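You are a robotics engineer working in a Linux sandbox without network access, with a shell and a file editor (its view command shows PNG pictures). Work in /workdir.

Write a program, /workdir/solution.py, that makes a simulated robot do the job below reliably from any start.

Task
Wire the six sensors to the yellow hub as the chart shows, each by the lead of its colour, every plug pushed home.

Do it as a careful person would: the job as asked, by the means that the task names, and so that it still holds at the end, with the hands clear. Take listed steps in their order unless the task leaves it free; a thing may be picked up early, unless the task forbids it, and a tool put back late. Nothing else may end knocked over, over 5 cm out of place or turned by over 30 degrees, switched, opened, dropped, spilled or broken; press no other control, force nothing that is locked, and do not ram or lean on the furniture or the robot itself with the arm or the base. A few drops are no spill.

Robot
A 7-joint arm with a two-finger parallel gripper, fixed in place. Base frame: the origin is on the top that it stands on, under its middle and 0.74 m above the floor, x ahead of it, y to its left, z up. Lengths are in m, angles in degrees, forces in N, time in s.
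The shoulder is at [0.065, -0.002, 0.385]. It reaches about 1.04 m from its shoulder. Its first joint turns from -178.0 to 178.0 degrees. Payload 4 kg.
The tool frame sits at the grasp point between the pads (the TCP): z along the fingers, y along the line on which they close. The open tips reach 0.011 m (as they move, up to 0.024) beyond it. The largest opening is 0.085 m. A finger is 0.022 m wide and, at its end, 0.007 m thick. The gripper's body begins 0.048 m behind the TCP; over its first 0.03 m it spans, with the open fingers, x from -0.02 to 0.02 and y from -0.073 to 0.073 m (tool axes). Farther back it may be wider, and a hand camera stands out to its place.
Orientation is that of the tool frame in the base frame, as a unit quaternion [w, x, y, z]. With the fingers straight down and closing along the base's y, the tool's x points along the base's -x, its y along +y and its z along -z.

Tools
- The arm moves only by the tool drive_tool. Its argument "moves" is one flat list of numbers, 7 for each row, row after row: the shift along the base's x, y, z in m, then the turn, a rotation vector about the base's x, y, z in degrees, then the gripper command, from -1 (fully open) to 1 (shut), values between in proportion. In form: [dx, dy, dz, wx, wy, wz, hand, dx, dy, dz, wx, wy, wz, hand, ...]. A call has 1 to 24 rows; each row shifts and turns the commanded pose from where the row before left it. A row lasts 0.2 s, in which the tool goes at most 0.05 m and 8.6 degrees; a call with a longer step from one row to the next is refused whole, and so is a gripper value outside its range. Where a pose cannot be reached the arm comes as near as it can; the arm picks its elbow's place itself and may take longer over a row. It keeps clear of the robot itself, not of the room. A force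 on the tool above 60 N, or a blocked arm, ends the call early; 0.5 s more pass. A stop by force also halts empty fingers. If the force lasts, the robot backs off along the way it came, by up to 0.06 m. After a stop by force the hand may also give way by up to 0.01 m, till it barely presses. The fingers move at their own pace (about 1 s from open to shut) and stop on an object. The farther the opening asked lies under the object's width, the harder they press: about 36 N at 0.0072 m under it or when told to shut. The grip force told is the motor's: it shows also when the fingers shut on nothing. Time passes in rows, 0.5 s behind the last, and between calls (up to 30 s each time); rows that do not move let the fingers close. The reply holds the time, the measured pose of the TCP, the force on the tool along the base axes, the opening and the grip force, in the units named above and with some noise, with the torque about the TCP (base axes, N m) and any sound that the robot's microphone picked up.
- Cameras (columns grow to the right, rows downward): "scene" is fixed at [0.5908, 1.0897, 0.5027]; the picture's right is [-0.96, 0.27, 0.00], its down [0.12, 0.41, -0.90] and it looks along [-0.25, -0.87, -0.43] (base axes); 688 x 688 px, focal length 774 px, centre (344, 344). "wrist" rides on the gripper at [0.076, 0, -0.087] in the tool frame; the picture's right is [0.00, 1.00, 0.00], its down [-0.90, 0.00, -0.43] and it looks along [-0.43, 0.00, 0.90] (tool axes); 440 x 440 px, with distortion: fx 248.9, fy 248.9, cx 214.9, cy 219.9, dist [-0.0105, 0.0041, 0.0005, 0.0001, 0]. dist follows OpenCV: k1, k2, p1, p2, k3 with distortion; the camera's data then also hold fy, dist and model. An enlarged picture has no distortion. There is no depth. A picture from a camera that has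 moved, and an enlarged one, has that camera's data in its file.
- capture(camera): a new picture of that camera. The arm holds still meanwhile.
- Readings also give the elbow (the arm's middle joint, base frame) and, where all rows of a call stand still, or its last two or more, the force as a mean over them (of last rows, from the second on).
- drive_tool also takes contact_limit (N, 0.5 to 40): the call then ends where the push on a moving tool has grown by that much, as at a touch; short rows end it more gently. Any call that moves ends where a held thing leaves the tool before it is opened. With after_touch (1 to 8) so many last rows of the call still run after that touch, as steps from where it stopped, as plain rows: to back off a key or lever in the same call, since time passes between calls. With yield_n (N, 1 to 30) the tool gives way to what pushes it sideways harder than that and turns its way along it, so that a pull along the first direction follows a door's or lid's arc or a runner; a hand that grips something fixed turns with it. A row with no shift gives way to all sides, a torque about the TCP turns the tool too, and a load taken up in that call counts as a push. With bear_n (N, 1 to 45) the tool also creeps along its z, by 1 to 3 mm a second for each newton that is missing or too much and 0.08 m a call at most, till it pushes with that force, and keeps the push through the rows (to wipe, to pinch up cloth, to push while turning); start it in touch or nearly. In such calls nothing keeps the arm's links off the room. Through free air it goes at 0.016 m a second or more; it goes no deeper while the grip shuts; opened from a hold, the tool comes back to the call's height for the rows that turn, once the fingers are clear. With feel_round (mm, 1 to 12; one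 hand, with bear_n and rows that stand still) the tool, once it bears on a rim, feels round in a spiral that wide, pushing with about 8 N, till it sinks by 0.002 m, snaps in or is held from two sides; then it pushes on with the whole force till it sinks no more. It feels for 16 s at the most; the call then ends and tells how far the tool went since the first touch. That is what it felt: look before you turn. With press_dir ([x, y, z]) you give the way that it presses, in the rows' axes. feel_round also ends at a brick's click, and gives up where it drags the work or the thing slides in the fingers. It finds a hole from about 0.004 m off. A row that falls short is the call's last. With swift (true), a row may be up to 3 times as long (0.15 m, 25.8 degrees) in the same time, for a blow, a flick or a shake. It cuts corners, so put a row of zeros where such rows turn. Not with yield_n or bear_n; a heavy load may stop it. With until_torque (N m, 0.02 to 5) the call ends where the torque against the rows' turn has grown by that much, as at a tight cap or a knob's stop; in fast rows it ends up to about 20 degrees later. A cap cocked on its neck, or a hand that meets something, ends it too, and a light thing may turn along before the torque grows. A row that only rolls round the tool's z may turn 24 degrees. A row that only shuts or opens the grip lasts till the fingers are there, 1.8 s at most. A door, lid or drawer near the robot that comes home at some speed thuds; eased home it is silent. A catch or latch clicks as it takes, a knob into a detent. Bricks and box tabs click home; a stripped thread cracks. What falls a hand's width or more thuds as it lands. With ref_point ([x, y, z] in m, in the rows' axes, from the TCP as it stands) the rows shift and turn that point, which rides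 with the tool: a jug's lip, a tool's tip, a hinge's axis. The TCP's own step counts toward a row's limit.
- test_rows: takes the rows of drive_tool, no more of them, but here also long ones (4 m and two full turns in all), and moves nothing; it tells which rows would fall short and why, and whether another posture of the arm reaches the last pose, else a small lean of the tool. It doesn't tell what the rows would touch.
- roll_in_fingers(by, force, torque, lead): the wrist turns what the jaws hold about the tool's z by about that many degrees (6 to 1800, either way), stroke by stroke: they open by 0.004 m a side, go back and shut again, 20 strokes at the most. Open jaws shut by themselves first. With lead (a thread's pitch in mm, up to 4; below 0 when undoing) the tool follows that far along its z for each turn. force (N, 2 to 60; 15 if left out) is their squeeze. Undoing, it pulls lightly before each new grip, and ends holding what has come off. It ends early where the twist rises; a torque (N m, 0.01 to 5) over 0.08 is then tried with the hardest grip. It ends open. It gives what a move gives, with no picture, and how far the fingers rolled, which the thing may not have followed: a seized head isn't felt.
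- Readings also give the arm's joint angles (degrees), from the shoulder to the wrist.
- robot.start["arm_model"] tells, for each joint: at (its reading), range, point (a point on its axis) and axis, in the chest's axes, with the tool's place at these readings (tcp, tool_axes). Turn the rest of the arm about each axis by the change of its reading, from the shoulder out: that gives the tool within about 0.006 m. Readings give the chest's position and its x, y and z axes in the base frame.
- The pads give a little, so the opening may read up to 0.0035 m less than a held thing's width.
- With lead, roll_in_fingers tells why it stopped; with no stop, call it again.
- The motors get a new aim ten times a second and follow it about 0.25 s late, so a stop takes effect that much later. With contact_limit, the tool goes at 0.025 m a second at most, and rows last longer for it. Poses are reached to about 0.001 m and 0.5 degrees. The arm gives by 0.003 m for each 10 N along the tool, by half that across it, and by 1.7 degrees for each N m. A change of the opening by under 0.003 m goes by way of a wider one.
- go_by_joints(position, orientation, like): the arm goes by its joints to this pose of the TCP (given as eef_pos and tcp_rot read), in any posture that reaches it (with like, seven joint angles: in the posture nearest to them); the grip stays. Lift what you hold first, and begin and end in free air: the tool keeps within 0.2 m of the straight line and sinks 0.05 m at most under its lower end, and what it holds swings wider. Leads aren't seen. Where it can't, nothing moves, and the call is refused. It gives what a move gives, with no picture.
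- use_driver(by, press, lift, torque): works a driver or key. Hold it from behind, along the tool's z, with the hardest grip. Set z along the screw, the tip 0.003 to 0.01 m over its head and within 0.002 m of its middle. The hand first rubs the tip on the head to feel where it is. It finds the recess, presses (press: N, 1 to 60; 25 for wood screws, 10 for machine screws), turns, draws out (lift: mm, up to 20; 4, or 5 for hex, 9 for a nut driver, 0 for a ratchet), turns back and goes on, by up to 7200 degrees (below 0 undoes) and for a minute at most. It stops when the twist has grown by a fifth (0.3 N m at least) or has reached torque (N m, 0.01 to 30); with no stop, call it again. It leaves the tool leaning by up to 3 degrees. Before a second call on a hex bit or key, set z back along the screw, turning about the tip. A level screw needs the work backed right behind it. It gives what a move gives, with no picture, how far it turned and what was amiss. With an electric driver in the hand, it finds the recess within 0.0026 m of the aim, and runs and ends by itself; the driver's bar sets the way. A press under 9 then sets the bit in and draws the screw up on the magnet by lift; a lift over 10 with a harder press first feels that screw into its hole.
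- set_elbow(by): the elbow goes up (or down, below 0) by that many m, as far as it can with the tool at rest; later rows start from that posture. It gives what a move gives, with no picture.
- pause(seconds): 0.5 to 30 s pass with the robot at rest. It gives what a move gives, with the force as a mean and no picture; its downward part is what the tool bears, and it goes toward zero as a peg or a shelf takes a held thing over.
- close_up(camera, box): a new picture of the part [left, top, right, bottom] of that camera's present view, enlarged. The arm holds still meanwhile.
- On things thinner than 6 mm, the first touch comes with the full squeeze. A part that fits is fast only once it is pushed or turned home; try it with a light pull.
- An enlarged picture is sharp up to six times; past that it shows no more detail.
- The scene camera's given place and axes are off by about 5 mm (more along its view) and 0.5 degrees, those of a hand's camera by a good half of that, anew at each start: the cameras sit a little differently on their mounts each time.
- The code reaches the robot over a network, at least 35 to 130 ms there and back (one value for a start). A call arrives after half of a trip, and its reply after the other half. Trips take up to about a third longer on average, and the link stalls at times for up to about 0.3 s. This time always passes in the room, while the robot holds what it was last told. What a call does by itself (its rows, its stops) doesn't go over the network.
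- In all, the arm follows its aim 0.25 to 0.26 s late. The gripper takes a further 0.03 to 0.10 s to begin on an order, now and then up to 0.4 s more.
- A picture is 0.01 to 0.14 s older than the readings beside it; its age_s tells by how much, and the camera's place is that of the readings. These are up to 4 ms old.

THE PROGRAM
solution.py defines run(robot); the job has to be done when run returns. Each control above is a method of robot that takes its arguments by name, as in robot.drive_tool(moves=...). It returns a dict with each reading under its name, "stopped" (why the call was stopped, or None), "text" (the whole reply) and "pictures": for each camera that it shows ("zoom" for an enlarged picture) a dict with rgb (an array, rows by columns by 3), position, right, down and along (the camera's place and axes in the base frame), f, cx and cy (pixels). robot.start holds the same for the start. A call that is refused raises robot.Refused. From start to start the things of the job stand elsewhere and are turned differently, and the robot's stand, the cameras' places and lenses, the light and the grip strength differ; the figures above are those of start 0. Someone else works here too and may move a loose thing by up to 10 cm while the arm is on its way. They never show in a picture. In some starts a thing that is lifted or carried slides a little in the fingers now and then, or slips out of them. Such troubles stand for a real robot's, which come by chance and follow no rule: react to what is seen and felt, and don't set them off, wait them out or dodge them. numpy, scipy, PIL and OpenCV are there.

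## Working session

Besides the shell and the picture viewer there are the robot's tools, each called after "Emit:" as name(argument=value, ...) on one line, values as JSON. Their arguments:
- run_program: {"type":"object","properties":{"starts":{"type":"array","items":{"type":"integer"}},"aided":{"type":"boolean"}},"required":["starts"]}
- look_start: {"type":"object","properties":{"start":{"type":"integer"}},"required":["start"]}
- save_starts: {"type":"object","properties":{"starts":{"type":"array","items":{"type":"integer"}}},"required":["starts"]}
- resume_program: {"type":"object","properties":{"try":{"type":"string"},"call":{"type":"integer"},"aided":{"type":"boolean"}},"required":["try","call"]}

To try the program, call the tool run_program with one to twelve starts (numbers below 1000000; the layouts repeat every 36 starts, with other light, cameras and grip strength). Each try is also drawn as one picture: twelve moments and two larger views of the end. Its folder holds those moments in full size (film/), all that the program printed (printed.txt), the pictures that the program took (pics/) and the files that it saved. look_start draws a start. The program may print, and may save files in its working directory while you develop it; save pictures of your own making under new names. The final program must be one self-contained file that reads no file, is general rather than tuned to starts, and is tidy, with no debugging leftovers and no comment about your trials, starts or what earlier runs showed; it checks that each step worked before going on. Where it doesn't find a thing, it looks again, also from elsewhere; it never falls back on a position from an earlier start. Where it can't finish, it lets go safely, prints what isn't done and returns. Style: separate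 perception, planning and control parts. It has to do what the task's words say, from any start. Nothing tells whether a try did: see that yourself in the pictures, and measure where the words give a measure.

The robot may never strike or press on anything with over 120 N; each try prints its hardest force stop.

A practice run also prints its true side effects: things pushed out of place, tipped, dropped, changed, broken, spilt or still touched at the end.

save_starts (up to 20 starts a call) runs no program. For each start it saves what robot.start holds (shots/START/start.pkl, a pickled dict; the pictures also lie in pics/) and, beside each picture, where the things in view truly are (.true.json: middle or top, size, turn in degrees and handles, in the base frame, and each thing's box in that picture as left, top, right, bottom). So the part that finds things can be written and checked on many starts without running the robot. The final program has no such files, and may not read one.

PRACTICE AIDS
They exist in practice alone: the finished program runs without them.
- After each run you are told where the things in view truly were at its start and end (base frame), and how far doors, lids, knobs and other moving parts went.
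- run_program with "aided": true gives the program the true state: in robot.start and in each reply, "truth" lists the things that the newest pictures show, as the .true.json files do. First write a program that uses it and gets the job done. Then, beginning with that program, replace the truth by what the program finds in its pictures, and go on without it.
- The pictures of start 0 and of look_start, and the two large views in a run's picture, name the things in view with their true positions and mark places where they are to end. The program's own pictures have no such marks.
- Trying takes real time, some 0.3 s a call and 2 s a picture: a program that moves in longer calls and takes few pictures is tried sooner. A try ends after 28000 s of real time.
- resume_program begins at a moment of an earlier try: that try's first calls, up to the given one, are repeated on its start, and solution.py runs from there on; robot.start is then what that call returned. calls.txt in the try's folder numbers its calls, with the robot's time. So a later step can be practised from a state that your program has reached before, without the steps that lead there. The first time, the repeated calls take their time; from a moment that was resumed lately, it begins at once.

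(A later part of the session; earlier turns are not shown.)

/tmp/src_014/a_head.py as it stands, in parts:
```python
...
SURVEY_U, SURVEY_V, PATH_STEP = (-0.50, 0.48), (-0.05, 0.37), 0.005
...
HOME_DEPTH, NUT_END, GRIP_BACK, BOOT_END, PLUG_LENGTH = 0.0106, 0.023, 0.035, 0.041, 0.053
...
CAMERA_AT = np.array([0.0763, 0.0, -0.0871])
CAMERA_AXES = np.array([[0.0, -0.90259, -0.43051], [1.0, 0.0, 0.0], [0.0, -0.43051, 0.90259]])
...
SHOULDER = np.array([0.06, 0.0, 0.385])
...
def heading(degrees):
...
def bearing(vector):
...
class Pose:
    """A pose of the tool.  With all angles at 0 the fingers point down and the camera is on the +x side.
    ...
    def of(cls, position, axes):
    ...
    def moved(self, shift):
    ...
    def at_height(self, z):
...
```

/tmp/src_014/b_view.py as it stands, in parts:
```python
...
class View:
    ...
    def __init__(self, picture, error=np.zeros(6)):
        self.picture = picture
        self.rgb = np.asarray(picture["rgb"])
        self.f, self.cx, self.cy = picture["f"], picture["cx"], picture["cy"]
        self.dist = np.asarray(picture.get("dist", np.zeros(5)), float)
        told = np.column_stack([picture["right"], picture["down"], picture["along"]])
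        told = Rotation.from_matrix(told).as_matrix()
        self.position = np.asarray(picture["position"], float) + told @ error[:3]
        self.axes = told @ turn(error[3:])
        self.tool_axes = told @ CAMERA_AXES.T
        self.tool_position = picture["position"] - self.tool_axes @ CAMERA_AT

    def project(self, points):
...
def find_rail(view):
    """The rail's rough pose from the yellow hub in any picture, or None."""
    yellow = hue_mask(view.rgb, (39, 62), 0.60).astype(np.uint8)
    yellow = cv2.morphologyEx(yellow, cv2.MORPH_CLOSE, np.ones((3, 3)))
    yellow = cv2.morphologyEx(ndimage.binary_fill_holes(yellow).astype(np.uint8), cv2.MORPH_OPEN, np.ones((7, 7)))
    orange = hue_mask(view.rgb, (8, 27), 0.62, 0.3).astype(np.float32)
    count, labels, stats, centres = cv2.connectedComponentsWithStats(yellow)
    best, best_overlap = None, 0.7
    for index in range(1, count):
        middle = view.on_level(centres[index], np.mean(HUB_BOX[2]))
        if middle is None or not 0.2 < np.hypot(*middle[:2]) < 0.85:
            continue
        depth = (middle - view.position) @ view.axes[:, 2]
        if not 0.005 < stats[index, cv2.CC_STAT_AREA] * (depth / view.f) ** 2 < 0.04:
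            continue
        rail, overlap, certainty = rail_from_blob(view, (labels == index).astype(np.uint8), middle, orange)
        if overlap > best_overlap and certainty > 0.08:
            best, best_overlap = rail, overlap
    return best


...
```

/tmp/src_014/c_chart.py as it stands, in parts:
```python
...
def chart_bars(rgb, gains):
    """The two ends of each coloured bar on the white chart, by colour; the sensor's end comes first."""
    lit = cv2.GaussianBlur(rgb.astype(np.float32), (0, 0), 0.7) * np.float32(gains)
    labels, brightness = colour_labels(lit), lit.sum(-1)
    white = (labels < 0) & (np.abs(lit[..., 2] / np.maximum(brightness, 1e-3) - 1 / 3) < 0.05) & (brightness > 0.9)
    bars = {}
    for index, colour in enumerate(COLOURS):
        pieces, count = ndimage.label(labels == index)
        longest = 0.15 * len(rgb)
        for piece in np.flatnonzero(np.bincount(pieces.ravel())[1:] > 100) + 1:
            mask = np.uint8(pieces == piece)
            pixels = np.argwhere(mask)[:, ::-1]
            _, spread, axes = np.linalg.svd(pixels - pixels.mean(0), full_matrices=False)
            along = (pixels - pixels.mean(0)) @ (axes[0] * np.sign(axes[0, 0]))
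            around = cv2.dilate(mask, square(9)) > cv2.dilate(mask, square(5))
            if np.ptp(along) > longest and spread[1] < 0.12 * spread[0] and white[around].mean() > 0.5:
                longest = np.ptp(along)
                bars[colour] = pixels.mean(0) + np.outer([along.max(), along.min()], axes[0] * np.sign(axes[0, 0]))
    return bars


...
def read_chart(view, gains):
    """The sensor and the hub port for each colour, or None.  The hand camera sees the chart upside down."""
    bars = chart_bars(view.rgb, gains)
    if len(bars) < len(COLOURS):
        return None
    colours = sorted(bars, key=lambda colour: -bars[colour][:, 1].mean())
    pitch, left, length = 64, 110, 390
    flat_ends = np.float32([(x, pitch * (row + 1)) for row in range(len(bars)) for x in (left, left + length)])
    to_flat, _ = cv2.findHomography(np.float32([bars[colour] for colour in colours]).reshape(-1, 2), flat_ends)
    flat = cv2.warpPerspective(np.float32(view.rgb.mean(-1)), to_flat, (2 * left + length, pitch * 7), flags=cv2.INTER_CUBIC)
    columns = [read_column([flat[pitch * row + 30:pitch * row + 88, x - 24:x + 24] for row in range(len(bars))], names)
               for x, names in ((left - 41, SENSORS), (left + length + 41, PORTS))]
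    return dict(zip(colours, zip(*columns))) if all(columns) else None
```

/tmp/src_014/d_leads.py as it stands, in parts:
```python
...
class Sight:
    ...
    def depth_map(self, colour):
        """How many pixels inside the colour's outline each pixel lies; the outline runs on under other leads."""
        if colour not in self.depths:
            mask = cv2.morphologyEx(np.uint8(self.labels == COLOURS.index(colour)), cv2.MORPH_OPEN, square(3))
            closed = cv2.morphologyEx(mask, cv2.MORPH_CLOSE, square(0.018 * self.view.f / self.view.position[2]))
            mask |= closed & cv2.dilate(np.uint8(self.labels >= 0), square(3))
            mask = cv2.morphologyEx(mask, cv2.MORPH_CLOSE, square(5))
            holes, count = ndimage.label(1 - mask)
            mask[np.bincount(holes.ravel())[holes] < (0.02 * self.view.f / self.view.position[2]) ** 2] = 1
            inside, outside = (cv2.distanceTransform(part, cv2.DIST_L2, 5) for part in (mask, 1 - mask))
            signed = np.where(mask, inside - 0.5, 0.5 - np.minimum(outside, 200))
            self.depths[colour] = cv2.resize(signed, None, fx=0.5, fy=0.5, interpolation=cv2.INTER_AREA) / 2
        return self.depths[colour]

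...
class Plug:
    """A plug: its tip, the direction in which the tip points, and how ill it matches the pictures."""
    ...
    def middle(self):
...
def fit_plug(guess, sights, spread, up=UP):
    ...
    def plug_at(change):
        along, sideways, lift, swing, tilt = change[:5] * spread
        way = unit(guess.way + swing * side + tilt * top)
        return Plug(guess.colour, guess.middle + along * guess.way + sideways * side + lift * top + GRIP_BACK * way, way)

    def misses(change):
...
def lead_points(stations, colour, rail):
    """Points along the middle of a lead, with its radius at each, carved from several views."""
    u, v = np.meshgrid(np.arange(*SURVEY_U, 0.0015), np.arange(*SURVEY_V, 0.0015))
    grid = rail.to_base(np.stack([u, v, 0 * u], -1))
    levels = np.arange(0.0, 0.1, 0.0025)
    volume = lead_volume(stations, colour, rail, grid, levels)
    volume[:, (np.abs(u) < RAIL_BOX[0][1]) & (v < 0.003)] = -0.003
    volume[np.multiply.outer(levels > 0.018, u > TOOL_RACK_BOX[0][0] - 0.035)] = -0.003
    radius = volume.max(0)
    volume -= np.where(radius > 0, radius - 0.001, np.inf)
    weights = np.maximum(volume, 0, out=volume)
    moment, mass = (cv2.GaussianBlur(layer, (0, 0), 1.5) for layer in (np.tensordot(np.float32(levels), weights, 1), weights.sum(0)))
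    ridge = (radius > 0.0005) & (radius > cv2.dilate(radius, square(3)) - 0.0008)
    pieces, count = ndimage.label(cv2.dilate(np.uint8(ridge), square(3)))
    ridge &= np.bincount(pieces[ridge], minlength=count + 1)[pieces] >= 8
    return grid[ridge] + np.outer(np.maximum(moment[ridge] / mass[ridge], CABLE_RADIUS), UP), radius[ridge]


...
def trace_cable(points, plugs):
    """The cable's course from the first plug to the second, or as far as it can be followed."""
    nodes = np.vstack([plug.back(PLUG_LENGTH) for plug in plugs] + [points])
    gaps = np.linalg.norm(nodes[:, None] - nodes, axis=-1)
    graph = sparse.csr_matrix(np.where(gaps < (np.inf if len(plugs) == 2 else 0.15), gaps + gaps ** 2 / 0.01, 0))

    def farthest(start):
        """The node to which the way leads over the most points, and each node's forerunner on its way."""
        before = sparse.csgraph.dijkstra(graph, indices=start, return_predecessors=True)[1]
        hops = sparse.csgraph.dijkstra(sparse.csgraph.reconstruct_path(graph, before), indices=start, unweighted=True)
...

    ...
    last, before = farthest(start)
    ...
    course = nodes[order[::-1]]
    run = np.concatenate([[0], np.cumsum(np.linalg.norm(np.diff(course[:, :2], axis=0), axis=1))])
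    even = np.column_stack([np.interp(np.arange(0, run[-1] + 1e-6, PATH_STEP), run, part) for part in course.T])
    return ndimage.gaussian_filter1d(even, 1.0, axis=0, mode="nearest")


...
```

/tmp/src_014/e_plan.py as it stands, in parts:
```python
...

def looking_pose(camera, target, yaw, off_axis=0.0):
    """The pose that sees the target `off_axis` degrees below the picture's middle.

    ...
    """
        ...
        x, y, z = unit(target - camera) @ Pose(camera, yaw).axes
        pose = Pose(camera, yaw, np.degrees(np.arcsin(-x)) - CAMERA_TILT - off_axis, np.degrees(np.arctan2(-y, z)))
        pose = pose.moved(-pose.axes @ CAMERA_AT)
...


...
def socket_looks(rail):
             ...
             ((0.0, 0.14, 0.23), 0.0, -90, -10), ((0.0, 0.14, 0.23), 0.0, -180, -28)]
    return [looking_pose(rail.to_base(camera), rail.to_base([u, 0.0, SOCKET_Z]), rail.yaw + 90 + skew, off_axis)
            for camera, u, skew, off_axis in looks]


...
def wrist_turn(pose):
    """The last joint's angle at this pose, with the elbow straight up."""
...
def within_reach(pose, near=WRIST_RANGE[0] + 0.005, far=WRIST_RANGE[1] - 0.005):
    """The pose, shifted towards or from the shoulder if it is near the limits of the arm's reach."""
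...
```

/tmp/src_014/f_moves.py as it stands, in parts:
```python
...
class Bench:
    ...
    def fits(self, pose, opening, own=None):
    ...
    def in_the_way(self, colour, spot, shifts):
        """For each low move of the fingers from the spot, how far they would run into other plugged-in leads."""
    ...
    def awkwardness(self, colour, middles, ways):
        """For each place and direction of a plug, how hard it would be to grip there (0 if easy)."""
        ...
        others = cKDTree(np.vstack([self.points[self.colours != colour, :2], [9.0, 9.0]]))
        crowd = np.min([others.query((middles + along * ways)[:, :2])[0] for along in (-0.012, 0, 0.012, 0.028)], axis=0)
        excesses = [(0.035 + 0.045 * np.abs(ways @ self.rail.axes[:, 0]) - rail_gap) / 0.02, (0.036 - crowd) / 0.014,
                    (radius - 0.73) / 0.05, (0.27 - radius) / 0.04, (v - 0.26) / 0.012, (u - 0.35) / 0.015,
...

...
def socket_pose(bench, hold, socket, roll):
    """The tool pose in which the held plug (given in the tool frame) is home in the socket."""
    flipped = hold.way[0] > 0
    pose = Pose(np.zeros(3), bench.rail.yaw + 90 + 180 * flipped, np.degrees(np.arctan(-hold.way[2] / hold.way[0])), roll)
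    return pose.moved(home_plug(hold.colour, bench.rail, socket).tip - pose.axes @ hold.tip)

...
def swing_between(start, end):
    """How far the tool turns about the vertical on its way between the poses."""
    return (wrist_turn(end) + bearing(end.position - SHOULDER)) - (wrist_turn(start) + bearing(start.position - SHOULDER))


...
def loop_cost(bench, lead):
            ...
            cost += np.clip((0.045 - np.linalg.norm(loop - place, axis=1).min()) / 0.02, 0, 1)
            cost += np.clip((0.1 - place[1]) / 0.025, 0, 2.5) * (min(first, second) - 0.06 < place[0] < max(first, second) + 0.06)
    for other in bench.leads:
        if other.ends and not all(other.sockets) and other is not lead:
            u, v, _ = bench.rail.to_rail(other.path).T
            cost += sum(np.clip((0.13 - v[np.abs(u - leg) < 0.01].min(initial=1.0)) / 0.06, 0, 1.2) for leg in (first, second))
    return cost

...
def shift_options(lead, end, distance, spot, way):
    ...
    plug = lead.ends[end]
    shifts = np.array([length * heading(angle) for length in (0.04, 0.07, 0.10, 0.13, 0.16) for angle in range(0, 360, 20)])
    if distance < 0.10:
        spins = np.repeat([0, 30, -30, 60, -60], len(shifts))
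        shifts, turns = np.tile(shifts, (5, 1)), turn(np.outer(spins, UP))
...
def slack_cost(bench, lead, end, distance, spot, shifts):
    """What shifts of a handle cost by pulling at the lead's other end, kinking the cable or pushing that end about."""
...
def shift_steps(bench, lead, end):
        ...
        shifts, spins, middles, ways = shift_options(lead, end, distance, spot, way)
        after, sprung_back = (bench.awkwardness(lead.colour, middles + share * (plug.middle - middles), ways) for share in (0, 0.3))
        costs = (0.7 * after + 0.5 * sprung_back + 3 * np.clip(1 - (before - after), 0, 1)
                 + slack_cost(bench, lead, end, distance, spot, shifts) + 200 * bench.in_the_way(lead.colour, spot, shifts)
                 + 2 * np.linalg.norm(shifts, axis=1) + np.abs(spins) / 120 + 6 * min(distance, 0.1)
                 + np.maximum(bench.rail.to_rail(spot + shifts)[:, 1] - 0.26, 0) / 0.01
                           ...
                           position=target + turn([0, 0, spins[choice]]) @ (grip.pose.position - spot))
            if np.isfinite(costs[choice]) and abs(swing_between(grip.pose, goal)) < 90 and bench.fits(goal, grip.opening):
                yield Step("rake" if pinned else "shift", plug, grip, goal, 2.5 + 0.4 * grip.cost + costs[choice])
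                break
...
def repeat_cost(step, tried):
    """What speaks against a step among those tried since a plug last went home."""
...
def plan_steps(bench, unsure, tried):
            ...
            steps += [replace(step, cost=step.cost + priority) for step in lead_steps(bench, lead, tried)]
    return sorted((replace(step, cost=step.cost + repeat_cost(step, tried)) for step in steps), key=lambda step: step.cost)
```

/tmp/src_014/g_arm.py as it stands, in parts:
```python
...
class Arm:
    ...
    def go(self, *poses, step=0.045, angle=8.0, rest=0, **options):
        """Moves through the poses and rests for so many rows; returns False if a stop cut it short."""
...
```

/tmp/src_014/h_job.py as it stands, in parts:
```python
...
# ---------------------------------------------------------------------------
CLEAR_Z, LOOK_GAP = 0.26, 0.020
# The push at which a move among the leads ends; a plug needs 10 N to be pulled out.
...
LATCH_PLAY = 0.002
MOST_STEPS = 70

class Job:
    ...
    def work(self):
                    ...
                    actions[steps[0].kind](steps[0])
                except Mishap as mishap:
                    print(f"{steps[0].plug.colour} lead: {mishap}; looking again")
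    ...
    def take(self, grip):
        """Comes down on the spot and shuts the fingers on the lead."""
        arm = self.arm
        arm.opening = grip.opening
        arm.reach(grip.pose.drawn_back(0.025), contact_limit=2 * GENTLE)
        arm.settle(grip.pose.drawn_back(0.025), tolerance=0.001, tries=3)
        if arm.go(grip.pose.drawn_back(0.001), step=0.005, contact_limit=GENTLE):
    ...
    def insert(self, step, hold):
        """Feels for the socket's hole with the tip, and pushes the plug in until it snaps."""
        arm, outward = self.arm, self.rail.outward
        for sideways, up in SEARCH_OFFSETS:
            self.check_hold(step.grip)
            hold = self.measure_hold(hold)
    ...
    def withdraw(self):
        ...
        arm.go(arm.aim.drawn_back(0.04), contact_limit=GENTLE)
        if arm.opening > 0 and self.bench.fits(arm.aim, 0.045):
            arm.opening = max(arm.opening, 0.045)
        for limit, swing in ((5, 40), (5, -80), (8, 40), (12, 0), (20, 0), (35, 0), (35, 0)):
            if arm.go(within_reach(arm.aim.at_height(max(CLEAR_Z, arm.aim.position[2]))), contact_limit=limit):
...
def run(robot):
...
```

```bash
cd /workdir; grep -n "tool_position\|tool_axes" src/*.py dev/*.py | head; python3 - <<'E'
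import re
def sub(f,a,b,n=1):
    s=open('src/'+f).read(); assert s.count(a)>=1,(f,a); 
    if n==1: assert s.count(a)==1,(f,a,s.count(a))
    open('src/'+f,'w').write(s.replace(a,b))
sub('b_view.py','''        self.tool_axes = told @ CAMERA_AXES.T
        self.tool_position = picture["position"] - self.tool_axes @ CAMERA_AT
''','')
sub('b_view.py','count, labels, stats, centres =','count, labels, sizes, centres =')
sub('b_view.py','stats[index, cv2.CC_STAT_AREA]','sizes[index, cv2.CC_STAT_AREA]')
sub('c_chart.py','pieces, count = ndimage.label(labels == index)','pieces = ndimage.label(labels == index)[0]')
sub('c_chart.py','''    flat = cv2.warpPerspective(np.float32(view.rgb.mean(-1)), to_flat, (2 * left + length, pitch * 7), flags=cv2.INTER_CUBIC)
''','''    grey = np.float32(view.rgb.mean(-1))
    flat = cv2.warpPerspective(grey, to_flat, (2 * left + length, pitch * 7), flags=cv2.INTER_CUBIC)
''')
sub('d_leads.py','holes, count = ndimage.label(1 - mask)','holes = ndimage.label(1 - mask)[0]')
sub('d_leads.py','''        return Plug(guess.colour, guess.middle + along * guess.way + sideways * side + lift * top + GRIP_BACK * way, way)
''','''        middle = guess.middle + along * guess.way + sideways * side + lift * top
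        return Plug(guess.colour, middle + GRIP_BACK * way, way)
''')
sub('d_leads.py','''    moment, mass = (cv2.GaussianBlur(layer, (0, 0), 1.5) for layer in (np.tensordot(np.float32(levels), weights, 1), weights.sum(0)))
''','''    moment = cv2.GaussianBlur(np.tensordot(np.float32(levels), weights, 1), (0, 0), 1.5)
    mass = cv2.GaussianBlur(weights.sum(0), (0, 0), 1.5)
''')
sub('d_leads.py','''    run = np.concatenate([[0], np.cumsum(np.linalg.norm(np.diff(course[:, :2], axis=0), axis=1))])
    even = np.column_stack([np.interp(np.arange(0, run[-1] + 1e-6, PATH_STEP), run, part) for part in course.T])
''','''    along = np.concatenate([[0], np.cumsum(np.linalg.norm(np.diff(course[:, :2], axis=0), axis=1))])
    even = np.column_stack([np.interp(np.arange(0, along[-1] + 1e-6, PATH_STEP), along, part) for part in course.T])
''')
sub('e_plan.py','yaw, off_axis=0.0):','yaw, below=0.0):')
sub('e_plan.py','''sees the target `off_axis` degrees below the picture's middle.''','''sees the target so many degrees `below` the picture's middle.''')
sub('e_plan.py','CAMERA_TILT - off_axis,','CAMERA_TILT - below,')
sub('e_plan.py','+ skew, off_axis)','+ skew, below)')
sub('e_plan.py','for camera, u, skew, off_axis in looks]','for camera, u, skew, below in looks]')
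sub('f_moves.py','''        crowd = np.min([others.query((middles + along * ways)[:, :2])[0] for along in (-0.012, 0, 0.012, 0.028)], axis=0)
''','''        crowd = np.min([others.query((middles + along * ways)[:, :2])[0] for along in (-0.012, 0, 0.012, 0.028)], 0)
''')
sub('f_moves.py','''    flipped = hold.way[0] > 0
    pose = Pose(np.zeros(3), bench.rail.yaw + 90 + 180 * flipped, np.degrees(np.arctan(-hold.way[2] / hold.way[0])), roll)
''','''    flipped, pitch = hold.way[0] > 0, np.degrees(np.arctan(-hold.way[2] / hold.way[0]))
    pose = Pose(np.zeros(3), bench.rail.yaw + 90 + 180 * flipped, pitch, roll)
''')
sub('f_moves.py','''    return (wrist_turn(end) + bearing(end.position - SHOULDER)) - (wrist_turn(start) + bearing(start.position - SHOULDER))
''','''    first, last = (wrist_turn(pose) + bearing(pose.position - SHOULDER) for pose in (start, end))
    return last - first
''')
sub('f_moves.py','''            cost += np.clip((0.1 - place[1]) / 0.025, 0, 2.5) * (min(first, second) - 0.06 < place[0] < max(first, second) + 0.06)
''','''            if min(first, second) - 0.06 < place[0] < max(first, second) + 0.06:
                cost += np.clip((0.1 - place[1]) / 0.025, 0, 2.5)
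''')
sub('f_moves.py','''            cost += sum(np.clip((0.13 - v[np.abs(u - leg) < 0.01].min(initial=1.0)) / 0.06, 0, 1.2) for leg in (first, second))
''','''            for leg in (first, second):
                cost += np.clip((0.13 - v[np.abs(u - leg) < 0.01].min(initial=1.0)) / 0.06, 0, 1.2)
''')
sub('f_moves.py','''    shifts = np.array([length * heading(angle) for length in (0.04, 0.07, 0.10, 0.13, 0.16) for angle in range(0, 360, 20)])
''','''    shifts = np.array([length * heading(angle)
                       for length in (0.04, 0.07, 0.10, 0.13, 0.16) for angle in range(0, 360, 20)])
''')
sub('f_moves.py','''        after, sprung_back = (bench.awkwardness(lead.colour, middles + share * (plug.middle - middles), ways) for share in (0, 0.3))
        costs = (0.7 * after + 0.5 * sprung_back + 3 * np.clip(1 - (before - after), 0, 1)
                 + slack_cost(bench, lead, end, distance, spot, shifts) + 200 * bench.in_the_way(lead.colour, spot, shifts)
''','''        after = bench.awkwardness(lead.colour, middles, ways)
        sprung_back = bench.awkwardness(lead.colour, middles + 0.3 * (plug.middle - middles), ways)
        costs = (0.7 * after + 0.5 * sprung_back + 3 * np.clip(1 - (before - after), 0, 1)
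                 + slack_cost(bench, lead, end, distance, spot, shifts)
                 + 200 * bench.in_the_way(lead.colour, spot, shifts)
''')
sub('f_moves.py','''            if np.isfinite(costs[choice]) and abs(swing_between(grip.pose, goal)) < 90 and bench.fits(goal, grip.opening):
''','''            if (np.isfinite(costs[choice]) and abs(swing_between(grip.pose, goal)) < 90
                    and bench.fits(goal, grip.opening)):
''')
sub('f_moves.py','''    return sorted((replace(step, cost=step.cost + repeat_cost(step, tried)) for step in steps), key=lambda step: step.cost)
''','''    steps = [replace(step, cost=step.cost + repeat_cost(step, tried)) for step in steps]
    return sorted(steps, key=lambda step: step.cost)
''')
sub('h_job.py','''        arm = self.arm
        arm.go(arm.aim.moved(self.rail.outward * ((arm.pose.position - arm.aim.position) @ self.rail.outward)), step=0.008)
''','''        arm, outward = self.arm, self.rail.outward
        arm.go(arm.aim.moved(outward * ((arm.pose.position - arm.aim.position) @ outward)), step=0.008)
''')
sub('h_job.py','''        arm = self.arm
        slack = arm.aim.moved(0.03 * self.rail.outward).at_height(max(arm.aim.position[2] - 0.04, min(arm.aim.position[2], 0.115)))
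        for pose in (within_reach(slack), replace(within_reach(slack), yaw=slack.yaw + swing)):
''','''        arm, height = self.arm, self.arm.aim.position[2]
        slack = within_reach(arm.aim.moved(0.03 * self.rail.outward).at_height(max(height - 0.04, min(height, 0.115))))
        for pose in (slack, replace(slack, yaw=slack.yaw + swing)):
''')
sub('h_job.py','MOST_STEPS = 70','MOST_STEPS = 90')
E
python3 dev/tidy.py; cat dev/diffplan.py | head -40; cat dev/fuzz.py | head -40
```

```text
src/b_view.py:16:        self.tool_axes = told @ CAMERA_AXES.T
src/b_view.py:17:        self.tool_position = picture["position"] - self.tool_axes @ CAMERA_AT
dev/hold.py:26:    v=View(loadpic(f),d['err']); return v,d['gains'],Pose.of(v.tool_position,v.tool_axes),Rail(**d['rail'])
unused top: ['run']
# diffplan.py NNN : where the present planner (no history) differs in kind from the logged step
import sys; pat=sys.argv[1]; sys.argv=sys.argv[:1]
exec(open('/workdir/dev/hold.py').read())
from collections import Counter
n=Counter()
for f in sorted(glob.glob(f'/workdir/runs/{pat}*/log.txt')):
    run=f.split('/')[3]
    for l in open(f):
        if l.startswith('SURVEY'): k=int(l.split()[1])
        if l.startswith('STEP') and l.split()[1] in('shift','rake'):
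            b,_=load_survey(run,k); S=plan_steps(b,set(),[]); new=(S[0].kind,S[0].plug.colour) if S else None
            n[l.split()[1],new and new[0]]+=1
            if not S or (new[0]=='rake' and S[0].grip.spot@np.r_[0,0,0]==0 and abs(wrapped(S[0].grip.pose.yaw-b.rail.yaw-90))<0.01 and b.rail.to_rail(S[0].grip.spot)[1]>0.07): print(run,k,l.split()[1:3],'->',say(S[0],b.rail) if S else None)
print(n)
import sys; pat=sys.argv[1]; sys.argv=sys.argv[:1]
exec(open('/workdir/dev/sv.py').read())
import traceback; n=0; worst=0
for f in sorted(glob.glob(f'/workdir/runs/{pat}*/survey*.pkl')):
    b,d=load_survey(f.split('/')[3],int(f[-6:-4])); t=time.time()
    try: S=plan_steps(b,{s for _,s in b.plugs if s},[])
    except Exception: print(f,traceback.format_exc()[-300:]); continue
    worst=max(worst,time.time()-t); n+=1
    miss={s for _,s in b.plugs if s}-{x.socket for x in S if x.kind=='reseat'}
    if miss and sum(bool(s) for _,s in b.plugs)==12: print(f,'no re-push for',miss)
    if not [x for x in S if x.kind!='reseat'] and sum(bool(s) for _,s in b.plugs)<12: print(f,'no steps')
print(n,worst)
```

```bash
cd /workdir; python3 - <<'E'
def sub(f,a,b):
    s=open(f).read(); assert s.count(a)==1,(f,a,s.count(a))
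    open(f,'w').write(s.replace(a,b))
sub('src/h_job.py','''        if arm.opening > 0 and self.bench.fits(arm.aim, 0.045):
            arm.opening = max(arm.opening, 0.045)
''','''        if 0 < arm.opening < LEAVING_OPENING and self.bench.fits(arm.aim, LEAVING_OPENING):
            arm.opening = LEAVING_OPENING
''')
sub('src/h_job.py','CLEAR_Z, LOOK_GAP = 0.26, 0.020','CLEAR_Z, LOOK_GAP, LEAVING_OPENING = 0.26, 0.020, 0.045')
sub('src/h_job.py','except Mishap as mishap:','except (Mishap, self.arm.robot.Refused) as mishap:')
sub('dev/hold.py','return v,d[\'gains\'],Pose.of(v.tool_position,v.tool_axes)','v.tool_axes=Rotation.from_matrix(np.column_stack([v.picture[k] for k in ("right","down","along")])).as_matrix()@CAMERA_AXES.T; v.tool_position=v.picture["position"]-v.tool_axes@CAMERA_AT; return v,d[\'gains\'],Pose.of(v.tool_position,v.tool_axes)')
E
python3 dev/tidy.py; ./build.sh dev/tail.py; timeout 500 python3 dev/fuzz.py 014_start2 | tail; python3 -c "
print([(s,s%36) for s in (1008,2017,3026,4035,5044,6053,7062,8071,9080,10089,11098,12107)])"; df -h /workdir | tail -1
```

```text
unused top: ['run']
90 2.615950107574463
[(1008, 0), (2017, 1), (3026, 2), (4035, 3), (5044, 4), (6053, 5), (7062, 6), (8071, 7), (9080, 8), (10089, 9), (11098, 10), (12107, 11)]
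/dev/vda        252G  5.2G   76G   7% /
```

Emit:
run_program(starts=[1008,2017,3026,4035,5044,6053,7062,8071,9080,10089,11098,12107])

```text
start 1008: the program ran to its end; ended at 1551 s after 998 calls; force stops 0; side effects: none; picture: runs/015_start1008/film.png
truly, at the start (base frame, m): yellow lead middle [0.361, 0.24, 0.003]; yellow plug middle [0.493, 0.395, 0.008], turned 139.0 degrees; yellow plug middle [0.23, 0.084, 0.008], turned 145.0 degrees; green lead middle [0.368, 0.428, 0.003]; green plug middle [0.507, 0.577, 0.008], turned 132.0 degrees; green plug middle [0.209, 0.302, 0.008], turned 112.0 degrees; purple lead middle [0.535, 0.299, 0.003]; purple plug middle [0.685, 0.437, 0.008], turned 122.0 degrees; purple plug middle [0.382, 0.162, 0.008], turned 124.0 degrees; orange lead middle [0.309, 0.326, 0.003]; orange plug middle [0.463, 0.46, 0.008], turned 128.0 degrees; orange plug middle [0.152, 0.194, 0.008], turned 127.0 degrees; blue lead middle [0.353, 0.103, 0.003]; blue plug middle [0.502, 0.242, 0.008], turned 123.0 degrees; blue plug middle [0.205, -0.039, 0.008], turned 127.0 degrees; red lead middle [0.304, 0.173, 0.004]
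truly, at the end (base frame, m): yellow lead middle [0.502, 0.326, 0.038]; yellow plug middle [0.629, 0.354, 0.045], turned 27.0 degrees; yellow plug middle [0.448, 0.173, 0.045], turned 46.0 degrees; green lead middle [0.47, 0.347, 0.03]; green plug middle [0.59, 0.315, 0.045], turned 67.0 degrees; green plug middle [0.502, 0.227, 0.045], turned -151.0 degrees; purple lead middle [0.404, 0.258, 0.02]; purple plug middle [0.551, 0.276, 0.045], turned -94.0 degrees; purple plug middle [0.394, 0.119, 0.045], turned 48.0 degrees; orange lead middle [0.332, 0.191, 0.027]; orange plug middle [0.475, 0.2, 0.045], turned -121.0 degrees; orange plug middle [0.318, 0.043, 0.045], turned 45.0 degrees; blue lead middle [0.284, 0.129, 0.026]; blue plug middle [0.367, 0.093, 0.046], turned 51.0 degrees; blue plug middle [0.279, 0.004, 0.045], turned 46.0 degrees; red lead middle [0.272, 0.119, 0.028]
All twelve plugs are home.
surveys 26 calls 998 real 3604

start 2017: the program ran to its end; ended at 919 s after 598 calls; force stops 0; side effects: none; picture: runs/015_start2017/film.png
truly, at the start (base frame, m): yellow lead middle [0.554, -0.202, 0.003]; yellow plug middle [0.692, -0.353, 0.008], turned 36.0 degrees; yellow plug middle [0.396, -0.075, 0.008], turned 57.0 degrees; green lead middle [0.637, -0.139, 0.003]; green plug middle [0.765, -0.299, 0.008], turned 35.0 degrees; green plug middle [0.512, 0.023, 0.008], turned 34.0 degrees; purple lead middle [0.481, -0.263, 0.004]; purple plug middle [0.651, -0.375, 0.008], turned 55.0 degrees; purple plug middle [0.313, -0.147, 0.008], turned 53.0 degrees; orange lead middle [0.528, -0.113, 0.003]; orange plug middle [0.688, -0.24, 0.008], turned 38.0 degrees; orange plug middle [0.369, 0.016, 0.008], turned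 39.0 degrees; blue lead middle [0.453, -0.244, 0.003]; blue plug middle [0.584, -0.399, 0.008], turned 51.0 degrees; blue plug middle [0.328, -0.084, 0.008], turned 51.0 degrees; red lead middle [0.459, -0.152, 0.003]
truly, at the end (base frame, m): yellow lead middle [0.608, -0.336, 0.03]; yellow plug middle [0.637, -0.488, 0.045], turned -46.0 degrees; yellow plug middle [0.456, -0.307, 0.045], turned -50.0 degrees; green lead middle [0.629, -0.33, 0.027]; green plug middle [0.598, -0.449, 0.045], turned -40.0 degrees; green plug middle [0.51, -0.36, 0.046], turned -161.0 degrees; purple lead middle [0.548, -0.265, 0.023]; purple plug middle [0.559, -0.41, 0.045], turned 135.0 degrees; purple plug middle [0.402, -0.253, 0.045], turned 135.0 degrees; orange lead middle [0.471, -0.188, 0.026]; orange plug middle [0.482, -0.333, 0.045], turned 166.0 degrees; orange plug middle [0.326, -0.177, 0.045], turned 136.0 degrees; blue lead middle [0.412, -0.126, 0.022]; blue plug middle [0.375, -0.226, 0.045], turned -44.0 degrees; blue plug middle [0.287, -0.138, 0.045], turned -39.0 degrees; red lead middle [0.4, -0.128, 0.031]
All twelve plugs are home.
surveys 15 calls 598 real 2214

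start 3026: the program ran to its end; ended at 1117 s after 744 calls; force stops 0; side effects: none; picture: runs/015_start3026/film.png
truly, at the start (base frame, m): yellow lead middle [0.471, 0.27, 0.003]; yellow plug middle [0.674, 0.301, 0.008], turned 95.0 degrees; yellow plug middle [0.269, 0.242, 0.008], turned 95.0 degrees; green lead middle [0.589, 0.415, 0.003]; green plug middle [0.794, 0.421, 0.008], turned 88.0 degrees; green plug middle [0.385, 0.411, 0.008], turned 87.0 degrees; purple lead middle [0.565, 0.23, 0.003]; purple plug middle [0.769, 0.221, 0.008], turned 83.0 degrees; purple plug middle [0.361, 0.242, 0.008], turned 84.0 degrees; orange lead middle [0.328, 0.339, 0.003]; orange plug middle [0.533, 0.352, 0.008], turned 89.0 degrees; orange plug middle [0.124, 0.33, 0.008], turned 90.0 degrees; blue lead middle [0.358, 0.219, 0.003]; blue plug middle [0.563, 0.214, 0.008], turned 84.0 degrees; blue plug middle [0.154, 0.227, 0.008], turned 84.0 degrees; red lead middle [0.282, 0.204, 0.003]
truly, at the end (base frame, m): yellow lead middle [0.615, 0.243, 0.033]; yellow plug middle [0.745, 0.156, 0.045], turned 162.0 degrees; yellow plug middle [0.489, 0.156, 0.045], turned 172.0 degrees; green lead middle [0.628, 0.261, 0.023]; green plug middle [0.69, 0.156, 0.045], turned -86.0 degrees; green plug middle [0.565, 0.156, 0.045], turned 14.0 degrees; purple lead middle [0.522, 0.25, 0.025]; purple plug middle [0.635, 0.156, 0.045], turned -55.0 degrees; purple plug middle [0.413, 0.156, 0.045], turned 148.0 degrees; orange lead middle [0.416, 0.251, 0.028]; orange plug middle [0.527, 0.156, 0.045], turned -9.0 degrees; orange plug middle [0.305, 0.156, 0.045], turned -30.0 degrees; blue lead middle [0.313, 0.261, 0.024]; blue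 plug middle [0.375, 0.156, 0.045], turned 39.0 degrees; blue plug middle [0.25, 0.156, 0.046], turned -14.0 degrees; red lead middle [0.324, 0.241, 0.025]
All twelve plugs are home.
surveys 19 calls 744 real 2603

start 4035: the program ran to its end; ended at 1031 s after 642 calls; force stops 0; side effects: none; picture: runs/015_start4035/film.png
truly, at the start (base frame, m): yellow lead middle [0.506, 0.247, 0.003]; yellow plug middle [0.71, 0.256, 0.008], turned 88.0 degrees; yellow plug middle [0.301, 0.242, 0.008], turned 88.0 degrees; green lead middle [0.488, 0.392, 0.003]; green plug middle [0.691, 0.414, 0.008], turned 93.0 degrees; green plug middle [0.284, 0.372, 0.008], turned 92.0 degrees; purple lead middle [0.552, 0.3, 0.003]; purple plug middle [0.757, 0.3, 0.008], turned 86.0 degrees; purple plug middle [0.348, 0.304, 0.008], turned 86.0 degrees; orange lead middle [0.334, 0.427, 0.003]; orange plug middle [0.539, 0.42, 0.008], turned 84.0 degrees; orange plug middle [0.13, 0.436, 0.008], turned 84.0 degrees; blue lead middle [0.333, 0.26, 0.003]; blue plug middle [0.538, 0.258, 0.008], turned 85.0 degrees; blue plug middle [0.129, 0.264, 0.008], turned 85.0 degrees; red lead middle [0.458, 0.324, 0.003]
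truly, at the end (base frame, m): yellow lead middle [0.588, 0.266, 0.034]; yellow plug middle [0.744, 0.206, 0.045], turned -1.0 degrees; yellow plug middle [0.488, 0.206, 0.045], turned 177.0 degrees; green lead middle [0.627, 0.311, 0.023]; green plug middle [0.69, 0.206, 0.045], turned -70.0 degrees; green plug middle [0.565, 0.206, 0.045], turned 3.0 degrees; purple lead middle [0.524, 0.299, 0.021]; purple plug middle [0.635, 0.206, 0.045], turned 157.0 degrees; purple plug middle [0.413, 0.206, 0.045], turned 2.0 degrees; orange lead middle [0.416, 0.301, 0.03]; orange plug middle [0.527, 0.206, 0.045], turned -158.0 degrees; orange plug middle [0.305, 0.206, 0.045], turned -161.0 degrees; blue lead middle [0.368, 0.268, 0.028]; blue plug middle [0.376, 0.206, 0.046], turned 176.0 degrees; blue plug middle [0.25, 0.206, 0.045], turned 109.0 degrees; red lead middle [0.313, 0.289, 0.033]
All twelve plugs are home.
surveys 17 calls 642 real 2430

start 5044: the program ran to its end; ended at 1003 s after 707 calls; force stops 0; side effects: none; picture: runs/015_start5044/film.png
truly, at the start (base frame, m): yellow lead middle [0.529, 0.335, 0.003]; yellow plug middle [0.733, 0.345, 0.008], turned 89.0 degrees; yellow plug middle [0.325, 0.328, 0.008], turned 89.0 degrees; green lead middle [0.471, 0.434, 0.003]; green plug middle [0.676, 0.435, 0.008], turned 86.0 degrees; green plug middle [0.267, 0.437, 0.008], turned 86.0 degrees; purple lead middle [0.516, 0.212, 0.003]; purple plug middle [0.72, 0.227, 0.008], turned 90.0 degrees; purple plug middle [0.312, 0.199, 0.008], turned 90.0 degrees; orange lead middle [0.374, 0.369, 0.003]; orange plug middle [0.579, 0.369, 0.008], turned 86.0 degrees; orange plug middle [0.17, 0.37, 0.008], turned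 86.0 degrees; blue lead middle [0.361, 0.177, 0.003]; blue plug middle [0.565, 0.192, 0.008], turned 89.0 degrees; blue plug middle [0.156, 0.165, 0.008], turned 90.0 degrees; red lead middle [0.435, 0.296, 0.003]
truly, at the end (base frame, m): yellow lead middle [0.617, 0.242, 0.028]; yellow plug middle [0.745, 0.156, 0.045], turned 2.0 degrees; yellow plug middle [0.489, 0.156, 0.045], turned 8.0 degrees; green lead middle [0.628, 0.262, 0.025]; green plug middle [0.69, 0.156, 0.045], turned -64.0 degrees; green plug middle [0.565, 0.156, 0.045], turned -37.0 degrees; purple lead middle [0.522, 0.248, 0.021]; purple plug middle [0.635, 0.156, 0.045], turned -156.0 degrees; purple plug middle [0.413, 0.156, 0.045], turned 2.0 degrees; orange lead middle [0.415, 0.251, 0.029]; orange plug middle [0.527, 0.156, 0.045], turned 164.0 degrees; orange plug middle [0.305, 0.156, 0.045], turned -139.0 degrees; blue lead middle [0.342, 0.233, 0.025]; blue plug middle [0.375, 0.156, 0.045], turned 60.0 degrees; blue plug middle [0.25, 0.156, 0.045], turned 180.0 degrees; red lead middle [0.323, 0.242, 0.027]
All twelve plugs are home.
surveys 16 calls 707 real 2406

start 6053: the program ran to its end; ended at 1597 s after 1078 calls; force stops 0; side effects: none; picture: runs/015_start6053/film.png
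truly, at the start (base frame, m): yellow lead middle [0.628, 0.314, 0.008]; yellow plug middle [0.825, 0.361, 0.008], turned 89.0 degrees; yellow plug middle [0.435, 0.251, 0.009], turned -166.0 degrees; green lead middle [0.491, 0.369, 0.005]; green plug middle [0.688, 0.318, 0.008], turned 168.0 degrees; green plug middle [0.294, 0.425, 0.008], turned 79.0 degrees; purple lead middle [0.63, 0.298, 0.003]; purple plug middle [0.83, 0.259, 0.008], turned 78.0 degrees; purple plug middle [0.43, 0.34, 0.008], turned 77.0 degrees; orange lead middle [0.421, 0.505, 0.003]; orange plug middle [0.625, 0.522, 0.008], turned 90.0 degrees; orange plug middle [0.217, 0.492, 0.008], turned 91.0 degrees; blue lead middle [0.35, 0.298, 0.003]; blue plug middle [0.554, 0.282, 0.008], turned -72.0 degrees; blue plug middle [0.146, 0.316, 0.008], turned 87.0 degrees; red lead middle [0.454, 0.385, 0.003]
truly, at the end (base frame, m): yellow lead middle [0.623, 0.337, 0.036]; yellow plug middle [0.745, 0.256, 0.045], turned -180.0 degrees; yellow plug middle [0.489, 0.256, 0.045], turned 179.0 degrees; green lead middle [0.569, 0.312, 0.033]; green plug middle [0.69, 0.256, 0.045], turned -175.0 degrees; green plug middle [0.564, 0.256, 0.045], turned -177.0 degrees; purple lead middle [0.531, 0.343, 0.019]; purple plug middle [0.635, 0.256, 0.045], turned -179.0 degrees; purple plug middle [0.413, 0.256, 0.045], turned 177.0 degrees; orange lead middle [0.415, 0.35, 0.027]; orange plug middle [0.527, 0.256, 0.045], turned 14.0 degrees; orange plug middle [0.305, 0.256, 0.045], turned 162.0 degrees; blue lead middle [0.312, 0.361, 0.022]; blue plug middle [0.375, 0.256, 0.045], turned -110.0 degrees; blue plug middle [0.25, 0.256, 0.045], turned 110.0 degrees; red lead middle [0.355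, 0.317, 0.032]
All twelve plugs are home.
surveys 27 calls 1078 real 3890

start 7062: the program ran to its end; ended at 1079 s after 658 calls; force stops 0; side effects: none; picture: runs/015_start7062/film.png
truly, at the start (base frame, m): yellow lead middle [0.623, 0.257, 0.005]; yellow plug middle [0.824, 0.26, 0.008], turned 102.0 degrees; yellow plug middle [0.433, 0.319, 0.008], turned -120.0 degrees; green lead middle [0.647, 0.363, 0.003]; green plug middle [0.844, 0.309, 0.008], turned 72.0 degrees; green plug middle [0.45, 0.419, 0.008], turned 71.0 degrees; purple lead middle [0.504, 0.267, 0.003]; purple plug middle [0.699, 0.208, 0.008], turned 83.0 degrees; purple plug middle [0.311, 0.329, 0.008], turned 83.0 degrees; orange lead middle [0.45, 0.384, 0.003]; orange plug middle [0.651, 0.348, 0.008], turned 81.0 degrees; orange plug middle [0.249, 0.424, 0.008], turned 74.0 degrees; blue lead middle [0.358, 0.188, 0.003]; blue plug middle [0.562, 0.167, 0.008], turned 79.0 degrees; blue plug middle [0.155, 0.211, 0.008], turned 80.0 degrees; red lead middle [0.499, 0.26, 0.006]
truly, at the end (base frame, m): yellow lead middle [0.615, 0.242, 0.03]; yellow plug middle [0.745, 0.156, 0.045], turned -1.0 degrees; yellow plug middle [0.489, 0.156, 0.045], turned 0.0 degrees; green lead middle [0.617, 0.261, 0.027]; green plug middle [0.69, 0.156, 0.045], turned 38.0 degrees; green plug middle [0.565, 0.156, 0.045], turned 169.0 degrees; purple lead middle [0.522, 0.25, 0.027]; purple plug middle [0.635, 0.156, 0.045], turned 112.0 degrees; purple plug middle [0.413, 0.156, 0.045], turned 0.0 degrees; orange lead middle [0.415, 0.252, 0.031]; orange plug middle [0.527, 0.156, 0.045], turned 177.0 degrees; orange plug middle [0.305, 0.156, 0.045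], turned 179.0 degrees; blue lead middle [0.314, 0.26, 0.022]; blue plug middle [0.375, 0.156, 0.045], turned -1.0 degrees; blue plug middle [0.25, 0.156, 0.045], turned 2.0 degrees; red lead middle [0.324, 0.24, 0.031]
All twelve plugs are home.
surveys 17 calls 658 real 2545

start 8071: the program ran to its end; ended at 967 s after 623 calls; force stops 0; side effects: none; picture: runs/015_start8071/film.png
truly, at the start (base frame, m): yellow lead middle [0.642, 0.428, 0.003]; yellow plug middle [0.847, 0.425, 0.008], turned 85.0 degrees; yellow plug middle [0.438, 0.433, 0.008], turned 85.0 degrees; green lead middle [0.583, 0.48, 0.003]; green plug middle [0.787, 0.474, 0.008], turned 85.0 degrees; green plug middle [0.378, 0.488, 0.008], turned 84.0 degrees; purple lead middle [0.524, 0.387, 0.003]; purple plug middle [0.724, 0.345, 0.008], turned 84.0 degrees; purple plug middle [0.325, 0.428, 0.008], turned 89.0 degrees; orange lead middle [0.449, 0.457, 0.003]; orange plug middle [0.654, 0.46, 0.008], turned 87.0 degrees; orange plug middle [0.245, 0.457, 0.008], turned 87.0 degrees; blue lead middle [0.393, 0.311, 0.003]; blue plug middle [0.598, 0.298, 0.008], turned 82.0 degrees; blue plug middle [0.189, 0.326, 0.008], turned 82.0 degrees; red lead middle [0.421, 0.38, 0.004]
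truly, at the end (base frame, m): yellow lead middle [0.662, 0.342, 0.029]; yellow plug middle [0.795, 0.256, 0.045], turned -179.0 degrees; yellow plug middle [0.539, 0.256, 0.045], turned 178.0 degrees; green lead middle [0.681, 0.361, 0.026]; green plug middle [0.74, 0.256, 0.045], turned 179.0 degrees; green plug middle [0.615, 0.256, 0.045], turned 26.0 degrees; purple lead middle [0.573, 0.349, 0.025]; purple plug middle [0.685, 0.256, 0.045], turned 152.0 degrees; purple plug middle [0.463, 0.256, 0.045], turned 0.0 degrees; orange lead middle [0.465, 0.351, 0.028]; orange plug middle [0.577, 0.256, 0.045], turned -180.0 degrees; orange plug middle [0.355, 0.256, 0.045], turned -2.0 degrees; blue lead middle [0.36, 0.361, 0.023]; blue plug middle [0.425, 0.256, 0.045], turned -180.0 degrees; blue plug middle [0.3, 0.256, 0.045], turned 142.0 degrees; red lead middle [0.374, 0.341, 0.025]
All twelve plugs are home.
surveys 16 calls 623 real 2368

start 9080: the program ran to its end; ended at 1405 s after 896 calls; force stops 0; side effects: none; picture: runs/015_start9080/film.png
truly, at the start (base frame, m): yellow lead middle [0.623, 0.42, 0.003]; yellow plug middle [0.827, 0.409, 0.008], turned 83.0 degrees; yellow plug middle [0.419, 0.433, 0.008], turned 83.0 degrees; green lead middle [0.62, 0.498, 0.003]; green plug middle [0.824, 0.478, 0.008], turned 81.0 degrees; green plug middle [0.417, 0.521, 0.008], turned 80.0 degrees; purple lead middle [0.662, 0.269, 0.006]; purple plug middle [0.864, 0.253, 0.008], turned -92.0 degrees; purple plug middle [0.471, 0.334, 0.008], turned 64.0 degrees; orange lead middle [0.375, 0.482, 0.003]; orange plug middle [0.579, 0.468, 0.008], turned 82.0 degrees; orange plug middle [0.171, 0.499, 0.008], turned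 82.0 degrees; blue lead middle [0.476, 0.269, 0.003]; blue plug middle [0.68, 0.272, 0.008], turned 84.0 degrees; blue plug middle [0.271, 0.271, 0.008], turned 92.0 degrees; red lead middle [0.41, 0.327, 0.003]
truly, at the end (base frame, m): yellow lead middle [0.616, 0.343, 0.029]; yellow plug middle [0.745, 0.256, 0.045], turned 173.0 degrees; yellow plug middle [0.489, 0.256, 0.045], turned -119.0 degrees; green lead middle [0.62, 0.362, 0.025]; green plug middle [0.69, 0.256, 0.045], turned 4.0 degrees; green plug middle [0.565, 0.256, 0.045], turned -109.0 degrees; purple lead middle [0.514, 0.349, 0.025]; purple plug middle [0.635, 0.256, 0.045], turned -180.0 degrees; purple plug middle [0.413, 0.256, 0.045], turned 180.0 degrees; orange lead middle [0.416, 0.351, 0.03]; orange plug middle [0.527, 0.256, 0.045], turned 2.0 degrees; orange plug middle [0.305, 0.256, 0.045], turned -146.0 degrees; blue lead middle [0.35, 0.346, 0.028]; blue plug middle [0.375, 0.256, 0.045], turned 1.0 degrees; blue plug middle [0.25, 0.256, 0.045], turned 151.0 degrees; red lead middle [0.311, 0.337, 0.029]
blue lead: there is no room to grip the plug; looking again
All twelve plugs are home.
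surveys 24 calls 896 real 3130

start 10089: the program ran to its end; ended at 1001 s after 664 calls; force stops 0; side effects: none; picture: runs/015_start10089/film.png
truly, at the start (base frame, m): yellow lead middle [0.683, 0.192, 0.003]; yellow plug middle [0.885, 0.22, 0.008], turned 94.0 degrees; yellow plug middle [0.48, 0.166, 0.008], turned 94.0 degrees; green lead middle [0.601, 0.34, 0.003]; green plug middle [0.802, 0.306, 0.008], turned 85.0 degrees; green plug middle [0.403, 0.389, 0.008], turned 72.0 degrees; purple lead middle [0.54, 0.239, 0.003]; purple plug middle [0.744, 0.229, 0.008], turned 83.0 degrees; purple plug middle [0.335, 0.252, 0.008], turned 83.0 degrees; orange lead middle [0.399, 0.351, 0.004]; orange plug middle [0.603, 0.367, 0.008], turned -173.0 degrees; orange plug middle [0.195, 0.353, 0.008], turned 28.0 degrees; blue lead middle [0.385, 0.193, 0.003]; blue plug middle [0.589, 0.216, 0.008], turned 92.0 degrees; blue plug middle [0.182, 0.172, 0.008], turned 92.0 degrees; red lead middle [0.494, 0.344, 0.004]
truly, at the end (base frame, m): yellow lead middle [0.665, 0.243, 0.027]; yellow plug middle [0.795, 0.156, 0.045], turned -180.0 degrees; yellow plug middle [0.539, 0.156, 0.045], turned 30.0 degrees; green lead middle [0.678, 0.261, 0.023]; green plug middle [0.74, 0.156, 0.045], turned 5.0 degrees; green plug middle [0.615, 0.156, 0.045], turned 88.0 degrees; purple lead middle [0.566, 0.246, 0.021]; purple plug middle [0.685, 0.156, 0.045], turned 66.0 degrees; purple plug middle [0.463, 0.156, 0.045], turned -127.0 degrees; orange lead middle [0.465, 0.251, 0.028]; orange plug middle [0.577, 0.156, 0.045], turned -174.0 degrees; orange plug middle [0.355, 0.156, 0.045], turned 15.0 degrees; blue lead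 middle [0.395, 0.247, 0.026]; blue plug middle [0.425, 0.156, 0.045], turned -12.0 degrees; blue plug middle [0.3, 0.156, 0.045], turned -3.0 degrees; red lead middle [0.372, 0.244, 0.033]
All twelve plugs are home.
surveys 17 calls 664 real 2360

start 11098: the program ran to its end; ended at 913 s after 584 calls; force stops 0; side effects: none; picture: runs/015_start11098/film.png
truly, at the start (base frame, m): yellow lead middle [0.568, 0.297, 0.003]; yellow plug middle [0.772, 0.287, 0.008], turned 83.0 degrees; yellow plug middle [0.364, 0.31, 0.008], turned 84.0 degrees; green lead middle [0.534, 0.431, 0.003]; green plug middle [0.738, 0.428, 0.008], turned 85.0 degrees; green plug middle [0.33, 0.436, 0.008], turned 85.0 degrees; purple lead middle [0.67, 0.176, 0.003]; purple plug middle [0.874, 0.187, 0.008], turned 89.0 degrees; purple plug middle [0.465, 0.168, 0.008], turned 89.0 degrees; orange lead middle [0.435, 0.333, 0.003]; orange plug middle [0.639, 0.348, 0.008], turned 90.0 degrees; orange plug middle [0.231, 0.32, 0.008], turned 90.0 degrees; blue lead middle [0.483, 0.223, 0.003]; blue plug middle [0.687, 0.212, 0.008], turned 82.0 degrees; blue plug middle [0.279, 0.237, 0.008], turned 82.0 degrees; red lead middle [0.376, 0.273, 0.004]
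truly, at the end (base frame, m): yellow lead middle [0.667, 0.242, 0.029]; yellow plug middle [0.795, 0.156, 0.045], turned 1.0 degrees; yellow plug middle [0.539, 0.156, 0.045], turned -3.0 degrees; green lead middle [0.678, 0.262, 0.025]; green plug middle [0.74, 0.156, 0.045], turned 2.0 degrees; green plug middle [0.615, 0.156, 0.045], turned 42.0 degrees; purple lead middle [0.574, 0.249, 0.021]; purple plug middle [0.685, 0.156, 0.045], turned -8.0 degrees; purple plug middle [0.463, 0.156, 0.045], turned -16.0 degrees; orange lead middle [0.461, 0.249, 0.026]; orange plug middle [0.577, 0.156, 0.045], turned -9.0 degrees; orange plug middle [0.355, 0.156, 0.045], turned 24.0 degrees; blue lead middle [0.347, 0.256, 0.029]; blue plug middle [0.425, 0.156, 0.045], turned -158.0 degrees; blue plug middle [0.3, 0.156, 0.045], turned 63.0 degrees; red lead middle [0.376, 0.244, 0.029]
All twelve plugs are home.
surveys 15 calls 584 real 2184

start 12107: the program ran to its end; ended at 908 s after 595 calls; force stops 0; side effects: none; picture: runs/015_start12107/film.png
truly, at the start (base frame, m): yellow lead middle [0.466, 0.431, 0.003]; yellow plug middle [0.669, 0.452, 0.008], turned 89.0 degrees; yellow plug middle [0.262, 0.414, 0.008], turned 91.0 degrees; green lead middle [0.534, 0.503, 0.003]; green plug middle [0.738, 0.499, 0.008], turned 85.0 degrees; green plug middle [0.329, 0.51, 0.008], turned 84.0 degrees; purple lead middle [0.585, 0.308, 0.006]; purple plug middle [0.782, 0.276, 0.008], turned 76.0 degrees; purple plug middle [0.41, 0.406, 0.008], turned 140.0 degrees; orange lead middle [0.318, 0.465, 0.003]; orange plug middle [0.522, 0.448, 0.008], turned -94.0 degrees; orange plug middle [0.115, 0.486, 0.008], turned 80.0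 degrees; blue lead middle [0.42, 0.281, 0.003]; blue plug middle [0.623, 0.291, 0.008], turned 45.0 degrees; blue plug middle [0.216, 0.277, 0.008], turned 90.0 degrees; red lead middle [0.344, 0.366, 0.003]
truly, at the end (base frame, m): yellow lead middle [0.617, 0.342, 0.027]; yellow plug middle [0.745, 0.256, 0.045], turned 1.0 degrees; yellow plug middle [0.489, 0.256, 0.045], turned 94.0 degrees; green lead middle [0.619, 0.36, 0.024]; green plug middle [0.69, 0.256, 0.045], turned 1.0 degrees; green plug middle [0.565, 0.256, 0.045], turned -64.0 degrees; purple lead middle [0.516, 0.347, 0.022]; purple plug middle [0.635, 0.256, 0.045], turned 180.0 degrees; purple plug middle [0.413, 0.256, 0.046], turned -109.0 degrees; orange lead middle [0.416, 0.351, 0.03]; orange plug middle [0.527, 0.256, 0.045], turned -29.0 degrees; orange plug middle [0.305, 0.256, 0.045], turned 151.0 degrees; blue lead middle [0.347, 0.345, 0.026]; blue plug middle [0.375, 0.256, 0.045], turned 4.0 degrees; blue plug middle [0.25, 0.256, 0.045], turned 1.0 degrees; red lead middle [0.323, 0.343, 0.031]
All twelve plugs are home.
surveys 15 calls 595 real 2317
```

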